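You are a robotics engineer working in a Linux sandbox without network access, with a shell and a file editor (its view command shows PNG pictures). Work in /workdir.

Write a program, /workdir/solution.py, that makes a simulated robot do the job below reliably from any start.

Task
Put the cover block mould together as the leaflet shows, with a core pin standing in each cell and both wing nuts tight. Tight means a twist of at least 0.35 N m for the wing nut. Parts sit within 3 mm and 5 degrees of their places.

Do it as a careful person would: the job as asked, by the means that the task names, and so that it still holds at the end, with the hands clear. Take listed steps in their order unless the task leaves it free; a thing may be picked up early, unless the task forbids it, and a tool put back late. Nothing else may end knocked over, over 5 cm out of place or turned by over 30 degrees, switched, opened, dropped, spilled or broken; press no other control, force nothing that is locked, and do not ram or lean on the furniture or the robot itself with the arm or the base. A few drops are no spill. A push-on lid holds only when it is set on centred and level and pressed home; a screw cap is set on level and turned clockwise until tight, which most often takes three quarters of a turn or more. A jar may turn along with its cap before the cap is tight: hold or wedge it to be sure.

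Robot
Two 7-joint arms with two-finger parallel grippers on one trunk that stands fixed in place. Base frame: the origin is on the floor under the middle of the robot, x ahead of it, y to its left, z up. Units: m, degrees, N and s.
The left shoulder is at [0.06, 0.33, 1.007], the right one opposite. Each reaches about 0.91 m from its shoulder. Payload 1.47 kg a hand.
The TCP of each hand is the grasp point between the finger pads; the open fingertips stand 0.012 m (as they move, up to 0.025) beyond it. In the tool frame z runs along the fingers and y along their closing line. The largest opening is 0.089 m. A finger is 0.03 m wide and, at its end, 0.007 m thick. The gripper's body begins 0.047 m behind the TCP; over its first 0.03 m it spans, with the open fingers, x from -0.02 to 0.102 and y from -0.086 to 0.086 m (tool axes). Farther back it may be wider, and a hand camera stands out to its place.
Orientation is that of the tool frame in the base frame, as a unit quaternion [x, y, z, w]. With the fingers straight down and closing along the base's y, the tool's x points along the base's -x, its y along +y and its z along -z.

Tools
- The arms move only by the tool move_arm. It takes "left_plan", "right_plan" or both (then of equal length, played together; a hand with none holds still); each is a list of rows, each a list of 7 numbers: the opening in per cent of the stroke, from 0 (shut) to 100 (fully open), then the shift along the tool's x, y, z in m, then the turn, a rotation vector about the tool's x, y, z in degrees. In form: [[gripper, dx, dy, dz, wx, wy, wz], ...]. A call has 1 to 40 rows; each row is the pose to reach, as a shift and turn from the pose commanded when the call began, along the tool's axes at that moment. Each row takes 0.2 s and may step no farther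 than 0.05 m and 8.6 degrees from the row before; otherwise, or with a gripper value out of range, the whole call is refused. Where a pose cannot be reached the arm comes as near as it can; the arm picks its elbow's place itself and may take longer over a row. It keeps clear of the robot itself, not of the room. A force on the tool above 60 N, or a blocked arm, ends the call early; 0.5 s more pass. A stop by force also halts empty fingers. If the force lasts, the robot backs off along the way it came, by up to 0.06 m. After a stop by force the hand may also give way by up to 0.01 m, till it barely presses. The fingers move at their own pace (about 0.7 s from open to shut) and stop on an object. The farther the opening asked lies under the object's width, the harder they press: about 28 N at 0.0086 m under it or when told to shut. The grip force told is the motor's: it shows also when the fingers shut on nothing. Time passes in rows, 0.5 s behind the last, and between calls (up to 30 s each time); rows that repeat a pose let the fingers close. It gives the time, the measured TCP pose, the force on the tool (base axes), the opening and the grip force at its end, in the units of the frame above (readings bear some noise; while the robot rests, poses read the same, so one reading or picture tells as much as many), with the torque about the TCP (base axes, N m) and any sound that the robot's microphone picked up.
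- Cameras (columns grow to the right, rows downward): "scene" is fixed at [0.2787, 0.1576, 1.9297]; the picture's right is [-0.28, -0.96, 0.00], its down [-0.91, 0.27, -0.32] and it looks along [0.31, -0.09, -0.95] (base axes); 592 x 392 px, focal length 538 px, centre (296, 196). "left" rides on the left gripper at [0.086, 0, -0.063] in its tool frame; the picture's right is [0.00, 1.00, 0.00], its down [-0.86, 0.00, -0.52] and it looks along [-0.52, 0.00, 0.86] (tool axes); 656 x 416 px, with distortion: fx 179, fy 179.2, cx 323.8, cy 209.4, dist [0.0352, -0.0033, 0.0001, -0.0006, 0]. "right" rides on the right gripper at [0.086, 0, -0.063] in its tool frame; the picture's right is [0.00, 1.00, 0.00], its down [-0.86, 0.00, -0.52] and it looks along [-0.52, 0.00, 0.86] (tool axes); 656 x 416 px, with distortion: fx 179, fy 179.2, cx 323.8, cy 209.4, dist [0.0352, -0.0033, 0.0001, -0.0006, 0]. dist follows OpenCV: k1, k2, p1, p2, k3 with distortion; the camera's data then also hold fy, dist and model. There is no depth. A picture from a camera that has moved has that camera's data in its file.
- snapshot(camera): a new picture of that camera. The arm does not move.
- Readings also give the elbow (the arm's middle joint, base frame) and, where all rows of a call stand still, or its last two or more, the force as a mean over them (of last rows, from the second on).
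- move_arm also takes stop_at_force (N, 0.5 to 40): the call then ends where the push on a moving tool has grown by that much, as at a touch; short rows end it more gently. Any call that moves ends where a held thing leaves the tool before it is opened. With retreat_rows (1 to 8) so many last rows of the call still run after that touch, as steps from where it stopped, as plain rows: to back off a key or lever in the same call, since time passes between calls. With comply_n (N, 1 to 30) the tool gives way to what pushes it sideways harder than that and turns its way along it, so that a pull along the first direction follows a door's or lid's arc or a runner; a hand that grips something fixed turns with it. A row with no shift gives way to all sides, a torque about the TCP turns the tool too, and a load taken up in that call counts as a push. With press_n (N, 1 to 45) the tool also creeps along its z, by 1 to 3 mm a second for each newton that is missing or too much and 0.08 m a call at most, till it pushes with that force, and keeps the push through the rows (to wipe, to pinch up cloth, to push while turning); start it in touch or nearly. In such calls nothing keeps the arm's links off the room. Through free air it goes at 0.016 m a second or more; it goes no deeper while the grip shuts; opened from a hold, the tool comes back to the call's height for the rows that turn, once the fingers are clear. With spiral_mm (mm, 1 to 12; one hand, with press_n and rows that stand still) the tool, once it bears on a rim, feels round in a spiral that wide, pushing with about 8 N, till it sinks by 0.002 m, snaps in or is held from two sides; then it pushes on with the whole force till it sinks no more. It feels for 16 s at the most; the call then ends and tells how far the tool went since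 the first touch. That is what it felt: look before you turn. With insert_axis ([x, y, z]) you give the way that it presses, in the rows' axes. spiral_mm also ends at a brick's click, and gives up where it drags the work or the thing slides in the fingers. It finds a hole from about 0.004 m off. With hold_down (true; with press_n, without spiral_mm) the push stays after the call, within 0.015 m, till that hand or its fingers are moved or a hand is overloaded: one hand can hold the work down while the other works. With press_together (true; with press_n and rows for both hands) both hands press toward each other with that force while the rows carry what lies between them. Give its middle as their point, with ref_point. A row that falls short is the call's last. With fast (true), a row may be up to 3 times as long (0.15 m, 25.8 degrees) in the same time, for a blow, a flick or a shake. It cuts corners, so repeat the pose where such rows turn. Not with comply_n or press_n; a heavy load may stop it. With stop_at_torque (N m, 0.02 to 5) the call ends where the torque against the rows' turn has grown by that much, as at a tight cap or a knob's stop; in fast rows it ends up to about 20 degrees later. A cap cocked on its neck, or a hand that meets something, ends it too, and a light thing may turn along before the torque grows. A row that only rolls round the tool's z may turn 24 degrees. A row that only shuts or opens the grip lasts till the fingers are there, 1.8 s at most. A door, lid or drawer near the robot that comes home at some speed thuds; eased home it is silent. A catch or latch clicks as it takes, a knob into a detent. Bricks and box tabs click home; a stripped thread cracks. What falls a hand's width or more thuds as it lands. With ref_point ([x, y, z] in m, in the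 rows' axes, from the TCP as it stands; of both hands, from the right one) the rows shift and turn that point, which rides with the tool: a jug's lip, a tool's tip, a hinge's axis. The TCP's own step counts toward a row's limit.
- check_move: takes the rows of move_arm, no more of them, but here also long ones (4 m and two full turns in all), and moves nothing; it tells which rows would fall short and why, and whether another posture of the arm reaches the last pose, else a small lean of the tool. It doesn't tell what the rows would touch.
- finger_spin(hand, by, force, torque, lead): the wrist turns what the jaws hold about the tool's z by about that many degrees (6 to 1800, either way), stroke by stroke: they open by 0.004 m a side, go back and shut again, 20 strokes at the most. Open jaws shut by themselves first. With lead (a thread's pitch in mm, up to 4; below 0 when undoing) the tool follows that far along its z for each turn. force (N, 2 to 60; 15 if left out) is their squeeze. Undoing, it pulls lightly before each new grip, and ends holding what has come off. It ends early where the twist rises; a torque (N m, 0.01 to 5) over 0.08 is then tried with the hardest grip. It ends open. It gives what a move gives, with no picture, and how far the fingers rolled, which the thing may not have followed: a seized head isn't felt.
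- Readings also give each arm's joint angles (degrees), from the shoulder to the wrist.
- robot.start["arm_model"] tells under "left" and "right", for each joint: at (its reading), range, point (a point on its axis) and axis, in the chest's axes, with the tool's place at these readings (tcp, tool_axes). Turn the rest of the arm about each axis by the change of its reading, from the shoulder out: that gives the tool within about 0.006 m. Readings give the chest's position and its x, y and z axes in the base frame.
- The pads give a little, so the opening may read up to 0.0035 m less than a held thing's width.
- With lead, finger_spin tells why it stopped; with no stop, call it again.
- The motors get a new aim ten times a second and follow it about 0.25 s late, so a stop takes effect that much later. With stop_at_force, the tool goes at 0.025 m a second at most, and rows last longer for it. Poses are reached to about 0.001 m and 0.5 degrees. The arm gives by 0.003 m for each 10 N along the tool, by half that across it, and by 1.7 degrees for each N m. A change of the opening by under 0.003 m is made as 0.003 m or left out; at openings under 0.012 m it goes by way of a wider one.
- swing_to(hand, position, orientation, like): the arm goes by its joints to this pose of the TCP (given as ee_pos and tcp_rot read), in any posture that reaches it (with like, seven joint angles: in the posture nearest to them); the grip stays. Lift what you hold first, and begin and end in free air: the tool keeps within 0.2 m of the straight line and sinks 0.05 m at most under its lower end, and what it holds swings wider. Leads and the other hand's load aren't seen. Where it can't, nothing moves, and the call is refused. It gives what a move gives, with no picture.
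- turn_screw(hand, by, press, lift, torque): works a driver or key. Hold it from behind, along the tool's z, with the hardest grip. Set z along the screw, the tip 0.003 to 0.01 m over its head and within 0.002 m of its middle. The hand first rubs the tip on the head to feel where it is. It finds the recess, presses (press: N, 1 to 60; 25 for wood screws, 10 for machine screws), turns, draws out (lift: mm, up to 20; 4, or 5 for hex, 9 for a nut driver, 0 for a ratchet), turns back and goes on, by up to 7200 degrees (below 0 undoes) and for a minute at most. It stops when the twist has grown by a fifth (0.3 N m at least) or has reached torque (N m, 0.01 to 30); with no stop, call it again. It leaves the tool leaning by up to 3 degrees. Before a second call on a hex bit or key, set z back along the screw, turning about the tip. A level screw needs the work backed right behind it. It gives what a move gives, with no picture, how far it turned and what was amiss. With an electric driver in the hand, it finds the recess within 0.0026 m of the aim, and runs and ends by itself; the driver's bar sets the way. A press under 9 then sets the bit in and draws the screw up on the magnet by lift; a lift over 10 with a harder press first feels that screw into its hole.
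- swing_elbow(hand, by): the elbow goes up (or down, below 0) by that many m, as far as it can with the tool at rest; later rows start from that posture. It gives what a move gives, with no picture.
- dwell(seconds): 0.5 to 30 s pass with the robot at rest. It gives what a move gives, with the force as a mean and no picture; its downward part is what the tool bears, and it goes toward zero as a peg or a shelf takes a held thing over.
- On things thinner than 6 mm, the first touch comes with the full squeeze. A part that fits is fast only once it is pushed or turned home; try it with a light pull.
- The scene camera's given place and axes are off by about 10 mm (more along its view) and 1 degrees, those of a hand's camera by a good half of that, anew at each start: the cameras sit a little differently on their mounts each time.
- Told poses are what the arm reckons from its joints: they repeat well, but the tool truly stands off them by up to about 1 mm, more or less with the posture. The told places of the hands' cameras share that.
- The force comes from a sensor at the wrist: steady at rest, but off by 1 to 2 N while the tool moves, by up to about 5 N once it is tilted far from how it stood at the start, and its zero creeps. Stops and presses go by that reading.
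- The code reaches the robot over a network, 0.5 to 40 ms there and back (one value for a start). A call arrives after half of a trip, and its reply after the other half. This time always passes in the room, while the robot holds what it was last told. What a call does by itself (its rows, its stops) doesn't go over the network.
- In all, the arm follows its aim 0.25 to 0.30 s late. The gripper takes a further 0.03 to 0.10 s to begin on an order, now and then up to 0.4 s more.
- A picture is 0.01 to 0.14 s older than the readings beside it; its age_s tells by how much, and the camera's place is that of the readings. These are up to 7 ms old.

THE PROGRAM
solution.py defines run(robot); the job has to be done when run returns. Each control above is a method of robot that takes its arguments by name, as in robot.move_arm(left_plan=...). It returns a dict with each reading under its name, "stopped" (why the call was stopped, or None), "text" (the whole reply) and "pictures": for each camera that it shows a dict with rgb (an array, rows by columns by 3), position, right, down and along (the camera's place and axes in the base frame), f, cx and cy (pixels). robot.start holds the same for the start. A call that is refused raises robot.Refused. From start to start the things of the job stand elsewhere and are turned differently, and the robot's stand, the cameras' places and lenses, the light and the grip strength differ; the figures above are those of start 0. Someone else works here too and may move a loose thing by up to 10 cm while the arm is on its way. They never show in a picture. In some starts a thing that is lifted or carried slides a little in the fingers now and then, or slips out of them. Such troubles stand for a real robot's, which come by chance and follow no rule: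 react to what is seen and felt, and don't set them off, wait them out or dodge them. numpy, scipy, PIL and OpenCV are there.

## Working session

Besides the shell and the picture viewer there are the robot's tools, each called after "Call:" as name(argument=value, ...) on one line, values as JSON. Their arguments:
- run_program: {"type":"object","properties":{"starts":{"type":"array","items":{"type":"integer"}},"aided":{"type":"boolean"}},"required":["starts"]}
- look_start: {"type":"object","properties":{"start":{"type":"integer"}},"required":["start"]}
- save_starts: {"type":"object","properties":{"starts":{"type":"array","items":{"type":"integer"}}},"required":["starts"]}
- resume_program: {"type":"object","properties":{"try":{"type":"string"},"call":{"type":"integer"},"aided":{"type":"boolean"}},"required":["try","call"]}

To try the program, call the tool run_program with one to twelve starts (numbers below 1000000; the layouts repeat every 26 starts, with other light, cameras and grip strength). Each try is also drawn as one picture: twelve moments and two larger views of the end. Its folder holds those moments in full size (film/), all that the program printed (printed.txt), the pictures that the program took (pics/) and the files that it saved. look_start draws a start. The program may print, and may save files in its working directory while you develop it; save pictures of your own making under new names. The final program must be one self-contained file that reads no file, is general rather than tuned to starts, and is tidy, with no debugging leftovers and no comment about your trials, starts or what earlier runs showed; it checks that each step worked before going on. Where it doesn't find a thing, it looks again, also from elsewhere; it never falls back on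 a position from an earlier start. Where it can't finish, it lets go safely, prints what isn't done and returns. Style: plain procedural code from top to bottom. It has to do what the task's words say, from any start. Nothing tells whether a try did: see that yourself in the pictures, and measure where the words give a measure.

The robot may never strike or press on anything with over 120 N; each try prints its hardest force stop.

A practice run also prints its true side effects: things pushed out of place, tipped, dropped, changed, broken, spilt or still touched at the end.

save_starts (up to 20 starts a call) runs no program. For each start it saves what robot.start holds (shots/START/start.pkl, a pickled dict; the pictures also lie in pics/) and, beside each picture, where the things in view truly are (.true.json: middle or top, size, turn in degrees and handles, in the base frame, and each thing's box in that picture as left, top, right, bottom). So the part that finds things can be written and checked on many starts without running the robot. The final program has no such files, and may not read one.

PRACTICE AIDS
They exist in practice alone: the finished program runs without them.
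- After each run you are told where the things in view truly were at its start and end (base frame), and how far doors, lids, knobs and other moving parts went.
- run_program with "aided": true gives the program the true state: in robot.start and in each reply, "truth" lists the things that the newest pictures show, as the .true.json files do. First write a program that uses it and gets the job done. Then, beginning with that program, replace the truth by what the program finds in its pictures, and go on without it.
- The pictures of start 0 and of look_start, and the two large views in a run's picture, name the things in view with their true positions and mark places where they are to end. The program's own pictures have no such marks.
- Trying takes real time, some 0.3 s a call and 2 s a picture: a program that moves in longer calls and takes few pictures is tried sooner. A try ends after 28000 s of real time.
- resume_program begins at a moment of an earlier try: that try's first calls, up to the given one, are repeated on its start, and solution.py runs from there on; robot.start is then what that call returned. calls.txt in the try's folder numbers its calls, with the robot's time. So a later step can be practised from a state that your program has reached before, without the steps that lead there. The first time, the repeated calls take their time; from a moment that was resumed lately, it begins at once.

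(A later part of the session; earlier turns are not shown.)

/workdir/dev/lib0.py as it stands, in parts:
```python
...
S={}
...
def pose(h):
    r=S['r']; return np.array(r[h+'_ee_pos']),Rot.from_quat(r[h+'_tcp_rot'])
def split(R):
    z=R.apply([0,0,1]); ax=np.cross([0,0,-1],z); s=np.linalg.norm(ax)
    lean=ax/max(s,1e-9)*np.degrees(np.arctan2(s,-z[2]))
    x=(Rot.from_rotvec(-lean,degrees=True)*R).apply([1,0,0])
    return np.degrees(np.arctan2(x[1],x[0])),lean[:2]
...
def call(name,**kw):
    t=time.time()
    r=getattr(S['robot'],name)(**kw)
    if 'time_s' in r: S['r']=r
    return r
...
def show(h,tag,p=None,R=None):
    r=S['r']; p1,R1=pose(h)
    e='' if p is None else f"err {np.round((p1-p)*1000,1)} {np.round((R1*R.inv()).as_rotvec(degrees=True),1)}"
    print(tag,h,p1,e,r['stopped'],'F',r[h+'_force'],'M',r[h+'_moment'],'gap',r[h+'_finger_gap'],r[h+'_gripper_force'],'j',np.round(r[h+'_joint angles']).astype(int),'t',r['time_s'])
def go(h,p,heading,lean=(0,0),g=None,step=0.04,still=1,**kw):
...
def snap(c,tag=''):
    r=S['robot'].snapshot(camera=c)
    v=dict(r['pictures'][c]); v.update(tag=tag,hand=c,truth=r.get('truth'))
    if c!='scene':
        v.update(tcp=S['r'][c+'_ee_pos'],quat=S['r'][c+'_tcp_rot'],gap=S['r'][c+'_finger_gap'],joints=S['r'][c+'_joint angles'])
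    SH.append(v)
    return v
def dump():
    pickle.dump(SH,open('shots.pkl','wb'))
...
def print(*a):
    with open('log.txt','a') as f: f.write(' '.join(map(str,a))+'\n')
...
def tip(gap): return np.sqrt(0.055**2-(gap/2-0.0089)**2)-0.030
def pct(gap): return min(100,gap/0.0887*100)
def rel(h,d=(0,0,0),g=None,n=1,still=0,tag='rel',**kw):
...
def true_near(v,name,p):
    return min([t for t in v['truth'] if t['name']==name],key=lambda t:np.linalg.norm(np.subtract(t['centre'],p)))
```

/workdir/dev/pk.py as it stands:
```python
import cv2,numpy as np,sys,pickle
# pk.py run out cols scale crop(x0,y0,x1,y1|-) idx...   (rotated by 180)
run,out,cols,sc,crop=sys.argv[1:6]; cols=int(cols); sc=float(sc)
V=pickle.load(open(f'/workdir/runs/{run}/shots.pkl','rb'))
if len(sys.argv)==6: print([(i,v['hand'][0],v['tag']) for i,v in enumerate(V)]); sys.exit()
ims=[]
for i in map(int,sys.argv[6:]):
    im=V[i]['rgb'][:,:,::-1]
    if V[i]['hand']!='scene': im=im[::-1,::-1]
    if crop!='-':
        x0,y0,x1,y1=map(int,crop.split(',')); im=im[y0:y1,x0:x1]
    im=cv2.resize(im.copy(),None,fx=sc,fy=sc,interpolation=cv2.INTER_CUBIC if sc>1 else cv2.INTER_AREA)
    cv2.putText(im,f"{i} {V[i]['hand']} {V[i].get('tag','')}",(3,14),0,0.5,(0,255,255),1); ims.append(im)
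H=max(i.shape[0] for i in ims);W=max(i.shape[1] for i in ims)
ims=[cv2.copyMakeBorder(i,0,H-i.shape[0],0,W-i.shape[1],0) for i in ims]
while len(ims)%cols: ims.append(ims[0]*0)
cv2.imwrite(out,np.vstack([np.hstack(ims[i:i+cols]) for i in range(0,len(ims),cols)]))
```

Call:
run_program(starts=[25], aided=true)

```text
start 25: the program ran to its end; ended at 202 s after 141 calls; force stops 0; side effects: gang nut0 is still touched; picture: runs/006_start25/film.png
truly, at the start (base frame, m): mould side middle [0.557, 0.16, 0.76], turned 16.0 degrees; divider plate middle [0.558, -0.246, 0.777], turned -94.0 degrees; end block middle [0.516, 0.383, 0.765], turned -159.0 degrees; mould side middle [0.695, 0.247, 0.76], turned -6.0 degrees; divider plate middle [0.555, -0.298, 0.777], turned -94.0 degrees; end block middle [0.532, -0.436, 0.765], turned -55.0 degrees; core pin middle [0.658, -0.247, 0.785], turned -94.0 degrees; core pin middle [0.655, -0.298, 0.785], turned -94.0 degrees; core pin middle [0.652, -0.35, 0.785], turned -94.0 degrees; wing nut middle [0.655, 0.333, 0.752], turned 171.0 degrees; wing nut middle [0.423, -0.09, 0.752], turned 121.0 degrees
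truly, at the end (base frame, m): mould side middle [0.595, -0.029, 0.777], turned -94.0 degrees; divider plate middle [0.635, -0.002, 0.787], turned -94.0 degrees; end block middle [0.525, 0.381, 0.765], turned -162.0 degrees; mould side middle [0.669, -0.034, 0.777], turned 87.0 degrees; divider plate middle [0.631, -0.06, 0.787], turned -94.0 degrees; end block middle [0.626, -0.138, 0.782], turned -94.0 degrees; core pin middle [0.658, -0.247, 0.785], turned -94.0 degrees; core pin middle [0.655, -0.298, 0.785], turned -94.0 degrees; core pin middle [0.652, -0.35, 0.785], turned -94.0 degrees; wing nut middle [0.639, 0.075, 0.832], turned -4.0 degrees; wing nut middle [0.423, -0.09, 0.752], turned 121.0 degrees; leaflet middle [0.827, -0.081, 0.863], turned -93.0 degrees
```

```bash
cd /workdir; D=$(ls -d runs/* | tail -1); echo $D; sed -E "s/ j \[.*\] t / t /; s/ +/ /g; s/None //; s/'(name|size)': ('[a-z ]*'|\[[^]]*\]), //g" $D/log.txt | grep -v -E "^go|^rel" | cut -c1-260
```

```text
runs/006_start25
zero left [0.4998 0.2 0.9503] F [0.0, 0.2, -0.1] M [-0.02, -0.01, 0.0] gap 0.0888 0.2 t 7.8
zero left [0.4998 0.2 0.9503] F [0.0, 0.1, -0.1] M [0.0, -0.01, -0.01] gap 0.0888 0.0 t 9.2
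zero left [0.4998 0.2 0.9503] F [0.0, 0.2, -0.1] M [-0.02, 0.0, 0.0] gap 0.0888 0.0 t 10.6
0.3mm left [0.4998 0.2 0.9503] F [0.0, 0.1, -0.1] M [-0.01, -0.01, 0.0] gap 0.0888 0.0 t 12.0
0.3mm left [0.5009 0.2006 0.95 ] F [0.0, 0.1, 0.0] M [-0.02, 0.01, 0.0] gap 0.0888 0.0 t 13.4
0.3mm left [0.5009 0.2006 0.95 ] F [0.0, 0.0, 0.1] M [-0.01, 0.0, 0.0] gap 0.0888 0.1 t 14.8
0.3mm left [0.5009 0.2006 0.95 ] F [0.0, 0.1, 0.1] M [-0.02, 0.01, 0.0] gap 0.0888 0.1 t 16.2
z5mm left [0.5008 0.2003 0.9451] F [0.0, 0.0, 0.1] M [0.0, -0.01, 0.01] gap 0.0888 0.1 t 17.6
z5mm left [0.5013 0.2003 0.9402] F [-0.1, 0.1, 0.1] M [-0.02, -0.02, 0.0] gap 0.0888 0.1 t 19.0
z5mm left [0.5014 0.2004 0.9349] F [0.1, 0.0, 0.1] M [0.0, 0.02, 0.0] gap 0.0888 0.0 t 20.4
grip left [0.5568 0.1598 0.7792] F [1.7, -1.6, 0.0] M [0.01, 0.01, -0.08] gap 0.0229 28.4 t 29.3
 held {'centre': [0.557, 0.16, 0.861], 'yaw': 16.0, 'tilt': 1, 'foot_top_z': [0.839, 0.882]}
 over {'centre': [0.595, -0.028, 0.793], 'yaw': -94.0, 'tilt': 1, 'foot_top_z': [0.772, 0.814]} [0.0002 0.0009 0.0374]
down left [ 0.5945 -0.0301 0.7959] stopped in row 7 (left hand): the force on the tool changed by as much as was asked; the commanded pose now lies on the row's line, as far along as the tool got F [0.0, 0.0, -5.6] M [0.04, 0.03, -0.01] gap 0.0229 27.0 t 42.3
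 {'stopped in row 7 (left hand)': "the force on the tool changed by as much as was asked; the commanded pose now lies on the row's line, as far along as the tool got"}
 left to go 9.999999999998899e-05
open left [ 0.5947 -0.0302 0.7964] F [0.2, -0.1, 0.2] M [0.0, 0.04, 0.0] gap 0.0344 0.1 t 43.3
 set {'centre': [0.595, -0.03, 0.777], 'yaw': -94.0, 'tilt': 0, 'foot_top_z': [0.756, 0.797]} [ 0.0002 -0.0011 0.0214]
grip left [0.6953 0.2464 0.7797] F [-0.2, -1.2, 0.1] M [0.02, -0.14, -0.01] gap 0.0229 27.4 t 53.4
 held {'centre': [0.695, 0.248, 0.86], 'yaw': -6.0, 'tilt': 0, 'foot_top_z': [0.839, 0.88]}
 over {'centre': [0.669, -0.034, 0.793], 'yaw': 86.0, 'tilt': 1, 'foot_top_z': [0.772, 0.814]} [-0.0002 -0.0003 0.0374]
down left [ 0.6693 -0.0334 0.7964] stopped in row 7 (left hand): the force on the tool changed by as much as was asked; the commanded pose now lies on the row's line, as far along as the tool got F [1.0, -0.3, -6.3] M [-0.03, 0.04, 0.03] gap 0.0229 27.9 t 66.5
 {'stopped in row 7 (left hand)': "the force on the tool changed by as much as was asked; the commanded pose now lies on the row's line, as far along as the tool got"}
 left to go 9.999999999998899e-05
open left [ 0.6695 -0.0335 0.7968] F [0.2, -0.2, -0.1] M [0.04, 0.02, -0.01] gap 0.0344 0.0 t 67.5
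 set {'centre': [0.669, -0.034, 0.777], 'yaw': 87.0, 'tilt': 0, 'foot_top_z': [0.756, 0.797]} [-0.0002 -0.0003 0.0214]
grip right [ 0.5583 -0.2458 0.8127] F [0.4, -0.5, 0.1] M [-0.03, 0.05, 0.01] gap 0.0063 27.5 t 83.5
 held {'centre': [0.558, -0.246, 0.877], 'yaw': -94.0, 'tilt': 1, 'foot_top_z': [0.845, 0.908]}
 over {'centre': [0.633, -0.003, 0.832], 'yaw': -93.0, 'tilt': 1, 'foot_top_z': [0.8, 0.863]} [-0.0009 -0.0006 0.0764]
down right [ 0.6348 -0.0024 0.823 ] stopped in row 17 (right hand): the force on the tool changed by as much as was asked; the commanded pose now lies on the row's line, as far along as the tool got F [0.2, -0.6, 0.2] M [-0.07, 0.03, 0.04] gap 0.0063 27.3 t 96
 {'stopped in row 17 (right hand)': "the force on the tool changed by as much as was asked; the commanded pose now lies on the row's line, as far along as the tool got"}
 left to go 0.0006999999999999229
open right [ 0.6346 -0.0019 0.8231] F [0.2, 0.2, 0.2] M [-0.01, 0.04, 0.01] gap 0.0181 0.0 t 97.6
 set {'centre': [0.635, -0.002, 0.787], 'yaw': -94.0, 'tilt': 0, 'foot_top_z': [0.756, 0.818]} [0.0011 0.0004 0.0314]
grip right [ 0.5546 -0.2987 0.8124] F [0.2, 0.1, 0.1] M [-0.03, -0.04, 0.0] gap 0.0063 27.7 t 106.9
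 held {'centre': [0.555, -0.298, 0.877], 'yaw': -94.0, 'tilt': 0, 'foot_top_z': [0.845, 0.908]}
 over {'centre': [0.631, -0.061, 0.832], 'yaw': -93.0, 'tilt': 0, 'foot_top_z': [0.801, 0.863]} [ 0.0009 -0.0008 0.0764]
down right [ 0.6305 -0.0603 0.8224] F [0.8, -0.4, 3.5] M [-0.01, -0.01, 0.01] gap 0.0063 27.4 t 120.1
 left to go 0.00039999999999995595
open right [ 0.6304 -0.0603 0.8224] F [0.2, 0.0, 0.2] M [0.02, 0.02, 0.0] gap 0.0181 0.1 t 121.5
 set {'centre': [0.631, -0.06, 0.787], 'yaw': -94.0, 'tilt': 0, 'foot_top_z': [0.756, 0.818]} [0.0009 0.0002 0.0314]
grip right [ 0.5317 -0.437 0.7899] F [0.1, -0.3, 0.2] M [0.07, 0.04, 0.0] gap 0.0456 27.9 t 131.7
 held {'centre': [0.533, -0.435, 0.864], 'yaw': -55.0, 'tilt': 0, 'foot_top_z': [0.838, 0.89]}
 over {'centre': [0.626, -0.138, 0.85], 'yaw': -94.0, 'tilt': 0, 'foot_top_z': [0.824, 0.876]} [ 0.0009 -0.0002 0.0944]
down right [ 0.6252 -0.1378 0.8065] stopped in row 25 (right hand): the force on the tool changed by as much as was asked; the commanded pose now lies on the row's line, as far along as the tool got F [-0.1, -0.1, -2.5] M [-0.02, -0.02, -0.02] gap 0.0456 28.1 
 {'stopped in row 25 (right hand)': "the force on the tool changed by as much as was asked; the commanded pose now lies on the row's line, as far along as the tool got"}
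 left to go -1.1102230246251565e-16
open right [ 0.6252 -0.1377 0.8067] F [0.2, 0.0, 0.1] M [0.0, 0.03, 0.0] gap 0.0571 0.0 t 147.4
 set {'centre': [0.626, -0.138, 0.782], 'yaw': -94.0, 'tilt': 0, 'foot_top_z': [0.756, 0.808]} [ 0.0009 -0.0002 0.0264]
grip left [0.5159 0.3836 0.7894] F [0.1, 0.1, -0.3] M [-0.04, -0.06, 0.0] gap 0.0456 28.1 t 160.1
 held {'centre': [0.525, 0.381, 0.765], 'yaw': -162.0, 'tilt': 0, 'foot_top_z': [0.739, 0.791]}
 over {'centre': [0.626, -0.138, 0.782], 'yaw': -94.0, 'tilt': 0, 'foot_top_z': [0.756, 0.808]} [-0.0129 -0.2132 0.0264]
down left [0.6524 0.2892 0.8026] F [0.2, 0.2, -0.3] M [-0.03, 0.02, -0.01] gap 0.0 21.5 t 175.1
 left to go -0.0034000000000000696
open left [0.6524 0.2891 0.8025] F [0.2, 0.2, -0.5] M [-0.02, 0.02, 0.0] gap 0.058 0.0 t 176.3
 set {'centre': [0.626, -0.138, 0.782], 'yaw': -94.0, 'tilt': 0, 'foot_top_z': [0.756, 0.808]} [-0.0129 -0.2132 0.0264]
grip left [0.6548 0.3329 0.7669] F [0.1, 0.1, -0.2] M [-0.01, 0.03, 0.0] gap 0.0525 27.5 t 186.9
 held {'centre': [0.655, 0.334, 0.853], 'yaw': 171.0, 'tilt': 0, 'foot_top_z': [0.84, 0.866]}
 over {'centre': [0.639, 0.076, 0.837], 'yaw': -4.0, 'tilt': 0, 'foot_top_z': [0.824, 0.85]} [0.0001 0.0008 0.0192]
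down left [0.6386 0.075 0.8463] stopped in row 4 (left hand): the force on the tool changed by as much as was asked; the commanded pose now lies on the row's line, as far along as the tool got F [0.3, 0.0, -0.4] M [-0.01, 0.11, 0.0] gap 0.0525 28.2 t 201.7
 {'stopped in row 4 (left hand)': "the force on the tool changed by as much as was asked; the commanded pose now lies on the row's line, as far along as the tool got"}
 left to go 0.0006399999999999739
 nut {'centre': [0.639, 0.075, 0.832], 'yaw': -4.0, 'tilt': 0, 'foot_top_z': [0.819, 0.845]}
```

```bash
cd /workdir; D=$(ls -d runs/* | tail -1); grep -n -A6 "grip left \[0.5159" $D/log.txt | cut -c1-420; grep -n -A3 "grip left \[0.5568" $D/log.txt | cut -c1-300;  python3 dev/pk.py 006_start25 tmp/a.png 3 0.95 - 2 6 10 14 18 26
```

```text
108:grip left [0.5159 0.3836 0.7894]  None F [0.1, 0.1, -0.3] M [-0.04, -0.06, 0.0] gap 0.0456 28.1 j [ 32  19 -38 130  20  36 -90] t 160.1
109-rel left [0.5159 0.3836 0.7894]  None F [-0.2, 0.4, -0.4] M [-0.08, 0.06, -0.01] gap 0.0456 28.0 j [ 32  19 -38 130  20  36 -90] t 161.2
110-go left [0.5157 0.3838 0.8898] err [-0.3  0.8  0.6] [ 0.2 -0.4 -0.1] stopped in row 5 (left hand): the held thing left the tool; the commanded pose is now the measured one F [0.2, 0.0, -0.7] M [0.02, 0.02, -0.01] gap 0.0 3.6 j [ 36   4 -43 127   4  50 -79] t 162.6
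111-   held {'name': 'end block', 'centre': [0.525, 0.381, 0.765], 'size': [0.046, 0.095, 0.052], 'yaw': -162.0, 'tilt': 0, 'foot_top_z': [0.739, 0.791]}
112-go left [0.6383 0.0745 0.8964] err [-0.6 -0.7  0.4] [ 0.1  0.1 -0.2] None F [0.2, 0.2, -0.5] M [-0.04, 0.03, 0.0] gap 0.0 22.0 j [ 47  40 -34  78  23  68   8] t 165.4
113-go left [0.6389 0.076  0.874 ] err [ 0.   0.8 -0.2] [-0.3 -0.1  0.3] None F [0.1, 0.2, -0.6] M [-0.03, 0.01, -0.01] gap 0.0 21.0 j [ 47  41 -33  81  24  65   7] t 167.0
114-   over {'name': 'end block', 'centre': [0.626, -0.138, 0.782], 'size': [0.046, 0.095, 0.052], 'yaw': -94.0, 'tilt': 0, 'foot_top_z': [0.756, 0.808]} [-0.0129 -0.2132  0.0264]
17:grip left [0.5568 0.1598 0.7792]  None F [1.7, -1.6, 0.0] M [0.01, 0.01, -0.08] gap 0.0229 28.4 j [ 33  27 -15 115  10  39  28] t 29.3
18-rel left [0.5567 0.1602 0.7792]  None F [0.7, -1.9, 0.9] M [-0.03, 0.15, -0.09] gap 0.0229 27.8 j [ 33  27 -15 115  10  39  28] t 30.5
19-go left [0.5569 0.1603 0.8802] err [-0.1  0.3  0.3] [-0.1 -0.2 -0.1] None F [0.0, 0.2, -7.8] M [-0.03, 0.0, 0.0] gap 0.0229 27.9 j [ 34  16 -16 112   6  52  31] t 32.7
20-   held {'name': 'mould side', 'centre': [0.557, 0.16, 0.861], 'size': [0.259, 0.023, 0.041], 'yaw': 16.0, 'tilt': 1, 'foot_top_z': [0.839, 0.882]}
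```

View /workdir/tmp/a.png

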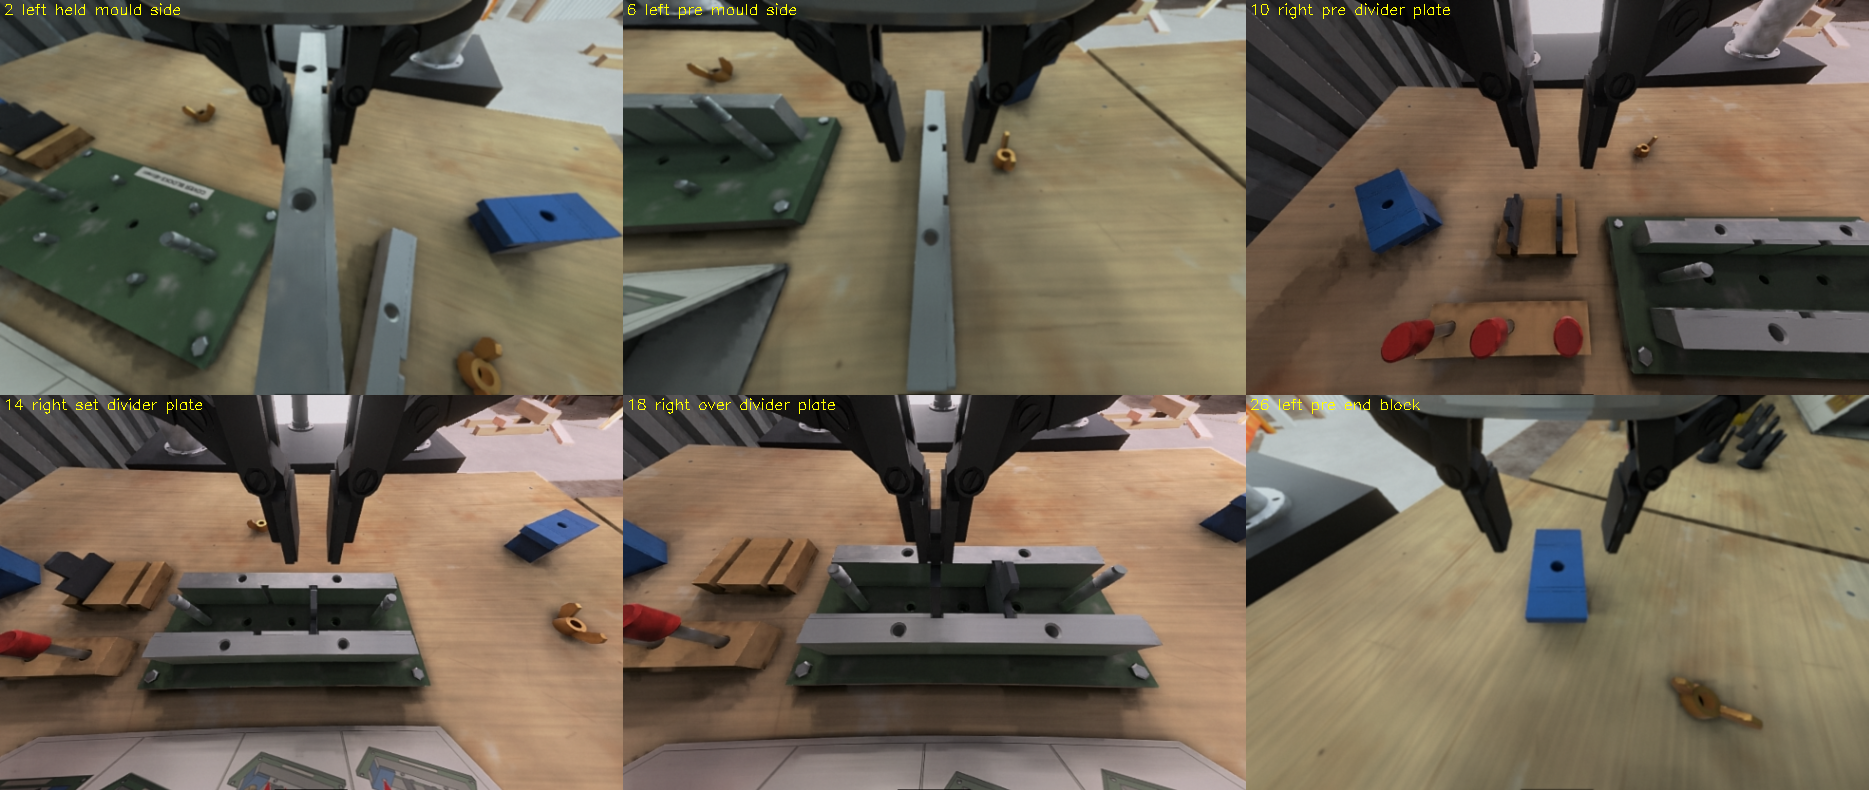

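```bash
cd /workdir; awk '$2>146 && $2<153' runs/006_start25/calls.txt; cp solution.py dev/mech1.py; cat dev/lib0.py > solution.py; cat >> solution.py <<'E'
def run(robot):
    S['robot']=robot; S['r']=robot.start
    try: main(robot)
    finally: dump()
def roll(h,deg,dz=0,step=15,**kw):
    n=int(np.ceil(abs(deg)/step))
    r=call('move_arm',**{h+'_plan':[[S['g'+h],0,0,dz*k/n,0,0,deg*k/n] for k in range(1,n+1)]},**kw)
    show(h,f'roll {split(pose(h)[1])[0]:.1f}'); print('   ',r['text'].split('chest axes')[1].split('\n')[1:])
    return r
def main(robot):
    s=1.036; zt=0.739; B=np.array([0.632,-0.0313,0.7556]); a=-93.7
    u=np.array([np.cos(np.radians(a)),np.sin(np.radians(a)),0]); v=np.array([-u[1],u[0],0])
    h='right'; w=0.051*s
    call('dwell',seconds=0.5)
    go(h,[0.423,-0.09,0.87],31,g=85,still=2)
    t=true_near(snap(h),'wing nut',[0.423,-0.09,0.75]); c=np.array(t['centre'])
    go(h,[c[0],c[1],zt+0.006+tip(w)],t['yaw']-90,step=0.02,still=2)
    rel(h,g=0,tag='grip'); off=pose(h)[0][2]-zt
    go(h,[c[0],c[1],zt+off+0.1],t['yaw']-90)
    P=B+0.103*s*u+(0.062*s+off)*Z
    go(h,P+0.02*Z,150)
    go(h,P+0.004*Z,150,still=3)
    print(true_near(snap(h,'over'),'wing nut',P))
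    rel(h,-0.01*Z,n=6,stop_at_force=5,tag='down')
    print(true_near(snap(h,'on'),'wing nut',P))
    for k in range(24):
        r=roll(h,180,press_n=4,stop_at_torque=0.45)
        print(true_near(snap(h,'turned'),'wing nut',P))
        if r['stopped']: 
            call('dwell',seconds=1); show(h,'dwell')
            for j in range(4):
                roll(h,2); call('dwell',seconds=0.5); show(h,'dwell')
                if abs(S['r'][h+'_moment'][2])>0.7: break
            break
        rel(h,g=pct(w+0.014),tag='open')
        roll(h,-180,step=22.5)
        rel(h,g=0,tag='grip')
    rel(h,g=pct(w+0.014),tag='open'); rel(h,0.05*Z,n=3)
    print(true_near(snap(h,'end'),'wing nut',P))
E
```

```text
101 146.4 s move_arm
102 147.4 s move_arm
103 148.8 s move_arm
104 148.8 s snapshot
105 152.2 s move_arm
```

Call:
resume_program(try="006_start25", call=103, aided=true)

```text
start 25: the program ran to its end; ended at 294 s after 95 calls; force stops 0; side effects: none; picture: runs/007_start25/film.png
truly, at the start (base frame, m): mould side middle [0.557, 0.16, 0.76], turned 16.0 degrees; divider plate middle [0.558, -0.246, 0.777], turned -94.0 degrees; end block middle [0.516, 0.383, 0.765], turned -159.0 degrees; mould side middle [0.695, 0.247, 0.76], turned -6.0 degrees; divider plate middle [0.555, -0.298, 0.777], turned -94.0 degrees; end block middle [0.532, -0.436, 0.765], turned -55.0 degrees; core pin middle [0.658, -0.247, 0.785], turned -94.0 degrees; core pin middle [0.655, -0.298, 0.785], turned -94.0 degrees; core pin middle [0.652, -0.35, 0.785], turned -94.0 degrees; wing nut middle [0.655, 0.333, 0.752], turned 171.0 degrees; wing nut middle [0.423, -0.09, 0.752], turned 121.0 degrees
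truly, at the end (base frame, m): mould side middle [0.595, -0.029, 0.777], turned -94.0 degrees; divider plate middle [0.634, -0.002, 0.787], turned -94.0 degrees; end block middle [0.516, 0.383, 0.765], turned -159.0 degrees; mould side middle [0.669, -0.034, 0.777], turned 87.0 degrees; divider plate middle [0.631, -0.06, 0.787], turned -94.0 degrees; end block middle [0.624, -0.139, 0.782], turned -97.0 degrees; core pin middle [0.658, -0.247, 0.785], turned -94.0 degrees; core pin middle [0.655, -0.298, 0.785], turned -94.0 degrees; core pin middle [0.652, -0.35, 0.785], turned -94.0 degrees; wing nut middle [0.655, 0.333, 0.752], turned 171.0 degrees; wing nut middle [0.625, -0.138, 0.821], turned 153.0 degrees; leaflet middle [0.827, -0.081, 0.863], turned -93.0 degrees; concrete cover block middle [0.91, -0.39, 0.758], turned -86.0 degrees; concrete cover block middle [0.885, -0.468, 0.758], turned -108.0 degrees
```

```bash
cd /workdir; D=$(ls -d runs/* | tail -1); echo $D; sed -E "s/ j \[.*\] t / t /; s/ +/ /g; s/None //; s/'(name|size)': ('[a-z ]*'|\[[^]]*\]), //g" $D/log.txt | grep -v -E "^go|^rel|^open|^ \[\]" | cut -c1-300
```

```text
runs/007_start25
grip right [ 0.4228 -0.0897 0.7668] F [0.2, 0.3, 0.2] M [-0.02, 0.04, 0.02] gap 0.0525 27.8 t 156.1
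{'centre': [0.625, -0.137, 0.837], 'yaw': -120.0, 'tilt': 1, 'foot_top_z': [0.824, 0.851]}
down right [ 0.625 -0.1379 0.8472] stopped in row 4 (right hand): the force on the tool changed by as much as was asked; the commanded pose now lies on the row's line, as far along as the tool got F [0.6, 0.2, -2.1] M [-0.01, 0.01, 0.0] gap 0.0525 28.2 t 164.1
 {'stopped in row 4 (right hand)': "the force on the tool changed by as much as was asked; the commanded pose now lies on the row's line, as far along as the tool got"}
{'centre': [0.625, -0.138, 0.832], 'yaw': -120.0, 'tilt': 0, 'foot_top_z': [0.819, 0.845]}
roll -30.5 right [ 0.6252 -0.138 0.8469] F [-2.4, -0.8, 3.2] M [-0.05, 0.08, 0.04] gap 0.0525 27.7 t 167.2
{'centre': [0.625, -0.138, 0.831], 'yaw': 59.0, 'tilt': 0, 'foot_top_z': [0.818, 0.844]}
roll 150.5 right [ 0.6249 -0.1374 0.8443] F [0.1, 0.4, -0.1] M [-0.03, 0.0, 0.01] gap 0.0672 0.1 t 170.8
grip right [ 0.6249 -0.1379 0.8446] F [-2.5, -1.1, 0.9] M [0.02, 0.0, 0.01] gap 0.0525 28.3 t 172.4
roll -29.9 right [ 0.6255 -0.1382 0.8441] F [-1.9, -1.9, 3.5] M [-0.02, 0.07, 0.04] gap 0.0525 27.3 t 175.4
{'centre': [0.625, -0.138, 0.83], 'yaw': -121.0, 'tilt': 0, 'foot_top_z': [0.817, 0.843]}
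roll 149.9 right [ 0.6251 -0.1375 0.8417] F [0.3, 0.2, 0.0] M [-0.02, 0.03, 0.0] gap 0.0672 0.0 t 179.2
grip right [ 0.6249 -0.1377 0.8421] F [0.2, 0.1, 0.0] M [-0.04, 0.02, 0.0] gap 0.0525 27.8 t 180.9
roll -30.2 right [ 0.6255 -0.138 0.8417] F [-1.0, -1.3, 2.7] M [-0.03, 0.09, 0.04] gap 0.0525 27.8 t 183.9
{'centre': [0.625, -0.138, 0.83], 'yaw': 59.0, 'tilt': 0, 'foot_top_z': [0.817, 0.843]}
roll 150.2 right [ 0.6253 -0.1383 0.839 ] F [0.2, 0.2, 0.1] M [-0.03, 0.01, 0.0] gap 0.0672 0.1 t 187.2
grip right [ 0.6247 -0.1377 0.8395] F [-2.8, -0.9, 1.1] M [0.0, -0.02, -0.02] gap 0.0525 28.7 t 189.0
roll -30.1 right [ 0.6257 -0.1381 0.8389] F [-1.4, -1.6, 2.9] M [-0.02, 0.06, 0.04] gap 0.0525 28.1 t 192.0
{'centre': [0.625, -0.138, 0.829], 'yaw': -121.0, 'tilt': 0, 'foot_top_z': [0.816, 0.842]}
roll 150.3 right [ 0.6249 -0.1377 0.8361] F [-0.1, 0.1, -0.1] M [0.0, -0.01, 0.01] gap 0.0672 0.0 t 195.3
grip right [ 0.625 -0.138 0.8366] F [0.2, 0.0, 0.0] M [-0.03, 0.03, 0.01] gap 0.0525 27.8 t 197.1
roll -30.3 right [ 0.6251 -0.138 0.8362] F [-1.5, -0.6, 3.2] M [-0.09, 0.06, 0.04] gap 0.0525 27.9 t 200.1
{'centre': [0.625, -0.138, 0.828], 'yaw': 59.0, 'tilt': 0, 'foot_top_z': [0.815, 0.841]}
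roll 150.2 right [ 0.6249 -0.1371 0.8342] F [0.4, 0.4, -0.2] M [-0.05, 0.06, 0.0] gap 0.0668 0.0 t 203.3
grip right [ 0.625 -0.1378 0.8343] F [-2.6, -1.0, 1.2] M [-0.02, 0.0, 0.0] gap 0.0525 27.9 t 205.1
roll -30.4 right [ 0.6253 -0.1381 0.834 ] F [-1.0, -1.2, 3.2] M [-0.07, 0.08, 0.05] gap 0.0525 28.1 t 208.1
{'centre': [0.625, -0.138, 0.827], 'yaw': -122.0, 'tilt': 0, 'foot_top_z': [0.814, 0.84]}
roll 150.3 right [ 0.6252 -0.1375 0.8317] F [0.1, 0.2, -0.1] M [-0.02, 0.0, 0.0] gap 0.0668 0.1 t 211.5
grip right [ 0.625 -0.1379 0.8318] F [0.1, 0.1, 0.0] M [-0.03, 0.02, 0.03] gap 0.0525 28.1 t 213.0
roll -30.1 right [ 0.625 -0.1378 0.8314] F [-1.2, -0.6, 3.2] M [-0.05, 0.06, 0.06] gap 0.0525 28.0 t 216.0
{'centre': [0.625, -0.138, 0.826], 'yaw': 58.0, 'tilt': 0, 'foot_top_z': [0.814, 0.839]}
roll 150.1 right [ 0.6255 -0.1372 0.8292] F [0.2, 0.1, 0.0] M [-0.02, 0.02, 0.0] gap 0.0668 0.0 t 219.3
grip right [ 0.625 -0.1378 0.8299] F [-3.6, -1.6, 2.6] M [0.01, 0.01, -0.02] gap 0.0525 27.6 t 220.8
roll -30.3 right [ 0.6255 -0.1381 0.8299] F [-0.2, -1.2, 2.7] M [-0.08, -0.02, 0.05] gap 0.0525 27.5 t 223.8
{'centre': [0.625, -0.138, 0.826], 'yaw': -122.0, 'tilt': 0, 'foot_top_z': [0.813, 0.839]}
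roll 150.1 right [ 0.6248 -0.1377 0.8269] F [-0.3, 0.1, -0.3] M [-0.02, -0.05, 0.0] gap 0.0668 0.0 t 227.5
grip right [ 0.6258 -0.1382 0.8294] F [-1.4, -1.5, 3.4] M [-0.03, 0.03, 0.02] gap 0.0525 28.2 t 229.2
roll -29.9 right [ 0.6249 -0.138 0.8296] F [-3.5, -1.7, 3.6] M [-0.02, 0.01, 0.06] gap 0.0525 27.2 t 233.4
{'centre': [0.625, -0.138, 0.825], 'yaw': 58.0, 'tilt': 0, 'foot_top_z': [0.812, 0.838]}
roll 150.3 right [ 0.6254 -0.1371 0.8282] F [0.3, 0.5, -0.1] M [-0.05, 0.04, 0.01] gap 0.0668 0.1 t 237.1
grip right [ 0.6252 -0.138 0.8295] F [-0.4, -0.2, 2.5] M [-0.03, 0.02, 0.04] gap 0.0525 27.9 t 238.7
roll -30.1 right [ 0.6253 -0.138 0.8298] F [-1.5, -0.6, 4.2] M [-0.11, 0.01, 0.07] gap 0.0525 28.0 t 242.1
{'centre': [0.625, -0.138, 0.824], 'yaw': -122.0, 'tilt': 0, 'foot_top_z': [0.811, 0.837]}
roll 150.0 right [ 0.6249 -0.1374 0.828 ] F [0.0, 0.3, 0.0] M [-0.02, -0.01, 0.01] gap 0.0668 0.1 t 245.3
grip right [ 0.6252 -0.1378 0.8295] F [-0.5, -0.3, 2.4] M [0.0, 0.03, -0.01] gap 0.0525 27.9 t 247.1
roll -30.2 right [ 0.6254 -0.1379 0.8298] F [-1.6, -0.3, 4.6] M [-0.13, 0.07, 0.1] gap 0.0525 27.9 t 250.5
{'centre': [0.625, -0.138, 0.823], 'yaw': 57.0, 'tilt': 0, 'foot_top_z': [0.81, 0.836]}
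roll 150.2 right [ 0.6249 -0.137 0.8275] F [0.4, 0.4, -0.2] M [-0.05, 0.05, 0.0] gap 0.0668 0.1 t 253.7
grip right [ 0.6257 -0.1382 0.8295] F [0.0, -2.2, 2.5] M [-0.05, 0.0, 0.02] gap 0.0525 28.0 t 255.5
roll -30.1 right [ 0.6248 -0.1378 0.8299] F [-3.7, -2.1, 5.3] M [-0.07, 0.01, 0.07] gap 0.0525 27.8 t 258.5
{'centre': [0.625, -0.138, 0.823], 'yaw': -123.0, 'tilt': 0, 'foot_top_z': [0.81, 0.836]}
roll 150.1 right [ 0.6248 -0.1376 0.8282] F [0.2, 0.4, -0.1] M [-0.03, 0.02, 0.0] gap 0.0668 0.0 t 262.1
grip right [ 0.6256 -0.1383 0.8293] F [-0.3, -2.1, 2.3] M [-0.05, 0.02, 0.01] gap 0.0525 27.4 t 263.7
roll -29.8 right [ 0.6249 -0.1376 0.8299] F [-2.3, -2.1, 3.3] M [-0.08, 0.08, 0.06] gap 0.0525 27.8 t 267.1
{'centre': [0.625, -0.138, 0.822], 'yaw': 57.0, 'tilt': 0, 'foot_top_z': [0.809, 0.835]}
roll 150.1 right [ 0.626 -0.1372 0.8287] F [0.6, 0.2, -0.1] M [-0.01, 0.07, 0.0] gap 0.0668 0.1 t 270.8
grip right [ 0.625 -0.1379 0.8296] F [-3.3, -1.1, 2.7] M [-0.02, 0.02, -0.02] gap 0.0525 27.8 t 272.3
roll -30.3 right [ 0.6255 -0.1382 0.8298] F [-0.9, -1.6, 4.0] M [-0.12, 0.17, 0.04] gap 0.0525 28.0 t 275.3
{'centre': [0.625, -0.138, 0.821], 'yaw': -124.0, 'tilt': 0, 'foot_top_z': [0.808, 0.834]}
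roll 150.3 right [ 0.6249 -0.1369 0.8279] F [0.1, 0.3, -0.2] M [-0.02, 0.0, 0.01] gap 0.0668 0.0 t 279.0
grip right [ 0.6254 -0.1382 0.8295] F [-1.7, -1.8, 3.8] M [-0.01, 0.04, 0.02] gap 0.0525 27.9 t 280.8
roll 71.8 right [ 0.6253 -0.1378 0.8295] stopped in row 7 (right hand): the torque grew by the amount asked; the commanded pose is now the measured one F [1.4, 1.3, -1.1] M [-0.18, -0.15, -0.2] gap 0.0525 27.6 t 282.6
 ['stopped in row 7 (right hand): the torque grew by the amount asked; the commanded pose is now the measured one']
{'centre': [0.625, -0.138, 0.821], 'yaw': 160.0, 'tilt': 0, 'foot_top_z': [0.808, 0.834]}
dwell right [ 0.6253 -0.1377 0.8295] F [0.5, 0.5, 0.0] M [-0.03, 0.01, -0.09] gap 0.0525 27.7 t 284.2
roll 70.9 right [ 0.6253 -0.1378 0.8295] F [2.6, 0.7, -1.8] M [-0.07, 0.03, 0.16] gap 0.0525 28.0 t 285.0
dwell right [ 0.6253 -0.1378 0.8295] F [0.2, 0.2, 0.1] M [-0.06, 0.01, 0.1] gap 0.0525 27.9 t 286.1
roll 69.0 right [ 0.6253 -0.1378 0.8295] F [1.7, 0.6, -2.1] M [-0.12, -0.3, 0.25] gap 0.0525 27.9 t 286.9
dwell right [ 0.6253 -0.1378 0.8295] F [0.4, -0.2, -0.2] M [-0.01, 0.02, 0.27] gap 0.0525 27.9 t 287.9
roll 68.2 right [ 0.6253 -0.1378 0.8295] F [1.9, -0.1, 0.7] M [-0.28, 0.58, 0.69] gap 0.0525 27.4 t 288.7
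dwell right [ 0.6253 -0.1377 0.8295] F [1.0, 0.7, -1.1] M [-0.13, -0.19, 0.11] gap 0.0525 27.8 t 289.7
roll 64.9 right [ 0.6254 -0.1377 0.8295] F [0.4, 0.5, 1.2] M [-0.23, -0.14, 0.31] gap 0.0525 27.7 t 290.5
dwell right [ 0.6254 -0.1377 0.8295] F [2.2, 0.1, 0.7] M [0.28, 0.94, 0.32] gap 0.0525 27.9 t 291.5
{'centre': [0.625, -0.138, 0.821], 'yaw': 153.0, 'tilt': 0, 'foot_top_z': [0.808, 0.834]}
```

```bash
cd /workdir; python3 - <<'E'
s=open('/workdir/solution.py').read()
i=s.index("    for k in range(24):")
s=s[:i]+'''    P=pose(h)[0]
    for k in range(24):
        r=roll(h,180,dz=0.00075*s,stop_at_torque=0.25)
        if r['stopped']: 
            print(true_near(snap(h,'turned'),'wing nut',P))
            call('dwell',seconds=1); show(h,'dwell')
            for j in range(12):
                roll(h,3); call('dwell',seconds=0.5); show(h,'dwell'); call('dwell',seconds=0.5); show(h,'dwell')
                V=snap(h,'turned'); print(true_near(V,'wing nut',P),true_near(V,'end block',P))
            break
        rel(h,g=pct(w+0.014),tag='open')
        P=P-0.00075*s*Z
        roll(h,-180,step=22.5)
        go(h,P,150)
        rel(h,g=0,tag='grip')
    rel(h,g=pct(w+0.014),tag='open'); rel(h,0.05*Z,n=3)
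    V=snap(h,'turned'); print(true_near(V,'wing nut',P),true_near(V,'end block',P))
'''
open('/workdir/solution.py','w').write(s)
E
```

```text
(no output)
```

Call:
resume_program(try="006_start25", call=103, aided=true)

```text
start 25: the program ran to its end; ended at 334 s after 135 calls; force stops 0; side effects: none; picture: runs/008_start25/film.png
truly, at the start (base frame, m): mould side middle [0.557, 0.16, 0.76], turned 16.0 degrees; divider plate middle [0.558, -0.246, 0.777], turned -94.0 degrees; end block middle [0.516, 0.383, 0.765], turned -159.0 degrees; mould side middle [0.695, 0.247, 0.76], turned -6.0 degrees; divider plate middle [0.555, -0.298, 0.777], turned -94.0 degrees; end block middle [0.532, -0.436, 0.765], turned -55.0 degrees; core pin middle [0.658, -0.247, 0.785], turned -94.0 degrees; core pin middle [0.655, -0.298, 0.785], turned -94.0 degrees; core pin middle [0.652, -0.35, 0.785], turned -94.0 degrees; wing nut middle [0.655, 0.333, 0.752], turned 171.0 degrees; wing nut middle [0.423, -0.09, 0.752], turned 121.0 degrees
truly, at the end (base frame, m): mould side middle [0.595, -0.029, 0.777], turned -94.0 degrees; divider plate middle [0.635, -0.002, 0.787], turned -94.0 degrees; end block middle [0.516, 0.383, 0.765], turned -159.0 degrees; mould side middle [0.669, -0.034, 0.777], turned 87.0 degrees; divider plate middle [0.631, -0.06, 0.787], turned -94.0 degrees; end block middle [0.625, -0.139, 0.782], turned -95.0 degrees; core pin middle [0.658, -0.247, 0.785], turned -94.0 degrees; core pin middle [0.655, -0.298, 0.785], turned -94.0 degrees; core pin middle [0.652, -0.35, 0.785], turned -94.0 degrees; wing nut middle [0.655, 0.333, 0.752], turned 171.0 degrees; wing nut middle [0.625, -0.138, 0.821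], turned 140.0 degrees; leaflet middle [0.827, -0.081, 0.863], turned -93.0 degrees; concrete cover block middle [0.91, -0.39, 0.758], turned -86.0 degrees; concrete cover block middle [0.885, -0.468, 0.758], turned -108.0 degrees
```

```bash
cd /workdir; D=$(ls -d runs/* | tail -1); echo $D; sed -E "s/ j \[.*\] t .*//; s/ +/ /g; s/None //; s/'(name|size)': ('[a-z ]*'|\[[^]]*\]), //g; s/, 'foot_top_z': \[[^]]*\]//g; s/'//g" $D/log.txt | grep -v -E "^go|^rel|^open|^ \[\]|^grip|^roll 1[45]" | sed -E 's/^(dwell|roll [-0-9.]*) right \[[^]]* ([0-9.]+) *\]/\1 \2/' | cut -c1-220
```

```text
runs/008_start25
{centre: [0.625, -0.138, 0.838], yaw: -120.0, tilt: 1}
down right [ 0.6253 -0.138 0.8466] stopped in row 6 (right hand): the force on the tool changed by as much as was asked; the commanded pose now lies on the rows line, as far along as the tool got F [0.5, 0.2, 0.2] M [-0.
 {stopped in row 6 (right hand): "the force on the tool changed by as much as was asked; the commanded pose now lies on the rows line, as far along as the tool got"}
{centre: [0.625, -0.138, 0.832], yaw: -120.0, tilt: 0}
roll -30.1 0.8463 F [0.2, 0.4, 0.5] M [0.01, 0.03, 0.04] gap 0.0525 27.7
roll -30.0 0.8454 F [-1.0, 1.9, 2.7] M [0.01, 0.07, 0.01] gap 0.0525 28.7
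roll -30.0 0.8451 F [-1.1, 1.8, 2.7] M [0.15, 0.01, 0.01] gap 0.0525 27.6
roll -30.1 0.844 F [-0.2, 0.3, 2.5] M [-0.2, 0.08, -0.02] gap 0.0525 27.8
roll -30.1 0.8442 F [-1.0, 2.1, 2.6] M [-0.05, 0.02, 0.03] gap 0.0525 27.3
roll -30.6 0.8427 F [-3.8, 0.0, 2.2] M [-0.03, 0.0, 0.04] gap 0.0525 28.1
roll -30.6 0.8422 F [1.7, 3.7, 1.0] M [-0.04, 0.06, 0.04] gap 0.0525 27.7
roll -30.4 0.8408 F [-2.9, 1.0, 1.3] M [-0.25, 0.3, 0.05] gap 0.0525 28.6
roll -30.0 0.8405 F [-3.4, 0.4, 2.8] M [0.0, 0.08, 0.03] gap 0.0525 27.4
roll -30.2 0.8396 F [-1.1, 0.0, 2.0] M [-0.04, 0.05, 0.01] gap 0.0525 27.8
roll -30.5 0.8386 F [-0.8, 0.3, 2.3] M [-0.04, 0.06, 0.05] gap 0.0525 27.7
roll -30.5 0.8393 F [-1.4, 2.2, 2.3] M [-0.03, 0.1, 0.05] gap 0.0527 28.0
roll -30.5 0.8371 F [-5.4, 0.6, 1.3] M [-0.04, 0.0, 0.04] gap 0.0525 28.2
roll -30.4 0.8361 F [-1.0, 0.7, 2.2] M [-0.05, 0.04, 0.0] gap 0.0527 27.8
roll 79.0 0.836 stopped in row 7 (right hand): the torque grew by the amount asked; the commanded pose is now the measured one F [-0.6, 0.9, 2.3] M [-0.01, 0.29, -0.27] gap 0.0527 27.1
 [stopped in row 7 (right hand): the torque grew by the amount asked; the commanded pose is now the measured one]
{centre: [0.625, -0.138, 0.821], yaw: 163.0, tilt: 0}
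dwell 0.8358 F [1.9, 1.1, -0.2] M [-0.07, -0.31, -0.29] gap 0.0527 27.2
roll 77.4 0.8357 F [2.0, 0.0, 0.3] M [0.09, 0.56, 0.48] gap 0.0527 27.4
dwell 0.8356 F [-0.8, 0.0, 1.5] M [0.07, 0.35, 0.45] gap 0.0527 27.9
dwell 0.8356 F [0.1, 0.1, 1.1] M [0.12, 0.58, 0.33] gap 0.0527 27.7
{centre: [0.625, -0.138, 0.821], yaw: 161.0, tilt: 0} {centre: [0.625, -0.139, 0.782], yaw: -94.0, tilt: 0}
roll 74.8 0.8355 F [1.0, 0.0, 0.1] M [-0.1, -0.36, 0.4] gap 0.0527 27.6
dwell 0.8355 F [0.6, -0.3, 0.6] M [0.13, 0.59, 0.38] gap 0.0527 27.8
dwell 0.8354 F [-0.7, 0.1, 1.1] M [0.1, 0.4, 0.41] gap 0.0527 27.8
{centre: [0.625, -0.138, 0.821], yaw: 158.0, tilt: 0} {centre: [0.625, -0.139, 0.782], yaw: -94.0, tilt: 0}
roll 71.6 0.8354 F [2.7, 0.1, -0.1] M [0.07, 0.27, 0.53] gap 0.0527 27.4
dwell 0.8354 F [-0.6, 0.1, 0.0] M [0.05, 0.21, 0.52] gap 0.0527 27.6
dwell 0.8354 F [-1.3, 0.3, 0.0] M [-0.01, 0.02, 0.43] gap 0.0527 27.2
{centre: [0.625, -0.138, 0.821], yaw: 156.0, tilt: 0} {centre: [0.625, -0.139, 0.782], yaw: -94.0, tilt: 0}
roll 68.9 0.8354 F [-1.5, 0.3, 0.0] M [-0.22, -0.52, 0.6] gap 0.0527 27.7
dwell 0.8354 F [1.7, -0.2, -0.1] M [0.27, 0.8, 0.41] gap 0.0527 27.9
dwell 0.8354 F [1.0, -0.3, -0.1] M [0.31, 0.87, 0.44] gap 0.0527 27.7
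{centre: [0.625, -0.138, 0.821], yaw: 153.0, tilt: 0} {centre: [0.625, -0.139, 0.782], yaw: -94.0, tilt: 0}
roll 65.2 0.8354 F [0.2, -0.1, 0.0] M [0.17, 0.38, 0.67] gap 0.0527 27.9
dwell 0.8354 F [0.7, 1.5, -4.2] M [-0.36, -0.71, 0.05] gap 0.0527 27.4
dwell 0.8355 F [2.3, 0.7, -4.2] M [-0.08, 0.0, -0.03] gap 0.0527 27.6
{centre: [0.625, -0.138, 0.821], yaw: 151.0, tilt: 0} {centre: [0.625, -0.139, 0.782], yaw: -94.0, tilt: 0}
roll 63.2 0.8356 F [0.5, -0.8, -1.3] M [0.2, 0.52, 0.81] gap 0.0527 27.5
dwell 0.8356 F [2.0, -0.4, -2.7] M [0.21, 0.56, 0.38] gap 0.0527 27.4
dwell 0.8357 F [0.6, -0.5, -1.6] M [0.34, 0.71, 0.5] gap 0.0527 27.7
{centre: [0.625, -0.138, 0.821], yaw: 149.0, tilt: 0} {centre: [0.625, -0.139, 0.782], yaw: -94.0, tilt: 0}
roll 60.3 0.8357 F [0.0, 0.2, -2.1] M [-0.3, -0.48, 0.62] gap 0.0527 27.8
dwell 0.8357 F [-1.5, -0.1, 0.1] M [0.07, 0.09, 0.72] gap 0.0527 28.3
dwell 0.8357 F [0.0, 1.4, -2.0] M [-0.43, -0.7, 0.13] gap 0.0527 27.4
{centre: [0.625, -0.138, 0.821], yaw: 146.0, tilt: 0} {centre: [0.625, -0.139, 0.782], yaw: -95.0, tilt: 0}
roll 57.4 0.8357 F [-0.9, 0.0, 0.2] M [-0.09, -0.19, 0.92] gap 0.0527 27.8
dwell 0.8356 F [-0.8, 0.5, 0.1] M [0.01, 0.03, 0.78] gap 0.0527 27.5
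dwell 0.8356 F [-1.2, 1.4, -0.7] M [-0.34, -0.6, 0.37] gap 0.0527 27.6
{centre: [0.625, -0.138, 0.821], yaw: 144.0, tilt: 0} {centre: [0.625, -0.139, 0.782], yaw: -95.0, tilt: 0}
roll 54.4 0.8356 F [0.5, 0.1, -0.2] M [-0.02, 0.02, 1.01] gap 0.0525 27.5
dwell 0.8356 F [-0.6, 0.5, 0.1] M [0.02, 0.06, 0.86] gap 0.0525 28.0
dwell 0.8355 F [2.1, 0.1, -0.6] M [0.12, 0.28, 0.21] gap 0.0525 28.4
{centre: [0.625, -0.138, 0.821], yaw: 142.0, tilt: 0} {centre: [0.625, -0.139, 0.782], yaw: -95.0, tilt: 0}
roll 51.4 0.8356 F [-0.1, 0.7, -2.0] M [-0.02, 0.0, 0.98] gap 0.0525 27.6
dwell 0.8356 F [-1.1, 1.9, -3.3] M [-0.21, -0.19, 0.76] gap 0.0525 28.3
dwell 0.8356 F [-2.9, 1.4, -1.3] M [0.15, 0.22, 0.85] gap 0.0525 28.1
{centre: [0.625, -0.138, 0.821], yaw: 141.0, tilt: 0} {centre: [0.625, -0.139, 0.782], yaw: -95.0, tilt: 0}
roll 48.3 0.8357 F [-1.3, 1.0, -1.3] M [-0.02, 0.03, 0.99] gap 0.0527 27.9
dwell 0.8357 F [-0.1, 0.8, -0.3] M [0.07, 0.06, 0.85] gap 0.0527 27.9
dwell 0.8357 F [0.8, 0.8, -0.3] M [-0.08, -0.01, 0.51] gap 0.0527 27.5
{centre: [0.625, -0.138, 0.821], yaw: 141.0, tilt: 0} {centre: [0.625, -0.139, 0.782], yaw: -95.0, tilt: 0}
roll 44.9 0.8358 F [-0.4, 0.0, 0.2] M [-0.04, -0.04, 0.78] gap 0.0527 27.6
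dwell 0.8358 F [-0.2, 0.3, 0.1] M [-0.14, -0.13, 0.65] gap 0.0527 27.4
dwell 0.8358 F [0.0, 0.2, 0.1] M [-0.1, -0.06, 0.53] gap 0.0527 27.5
{centre: [0.625, -0.138, 0.821], yaw: 140.0, tilt: 0} {centre: [0.625, -0.139, 0.782], yaw: -95.0, tilt: 0}
{centre: [0.625, -0.138, 0.821], yaw: 140.0, tilt: 0} {centre: [0.625, -0.139, 0.782], yaw: -95.0, tilt: 0}
```

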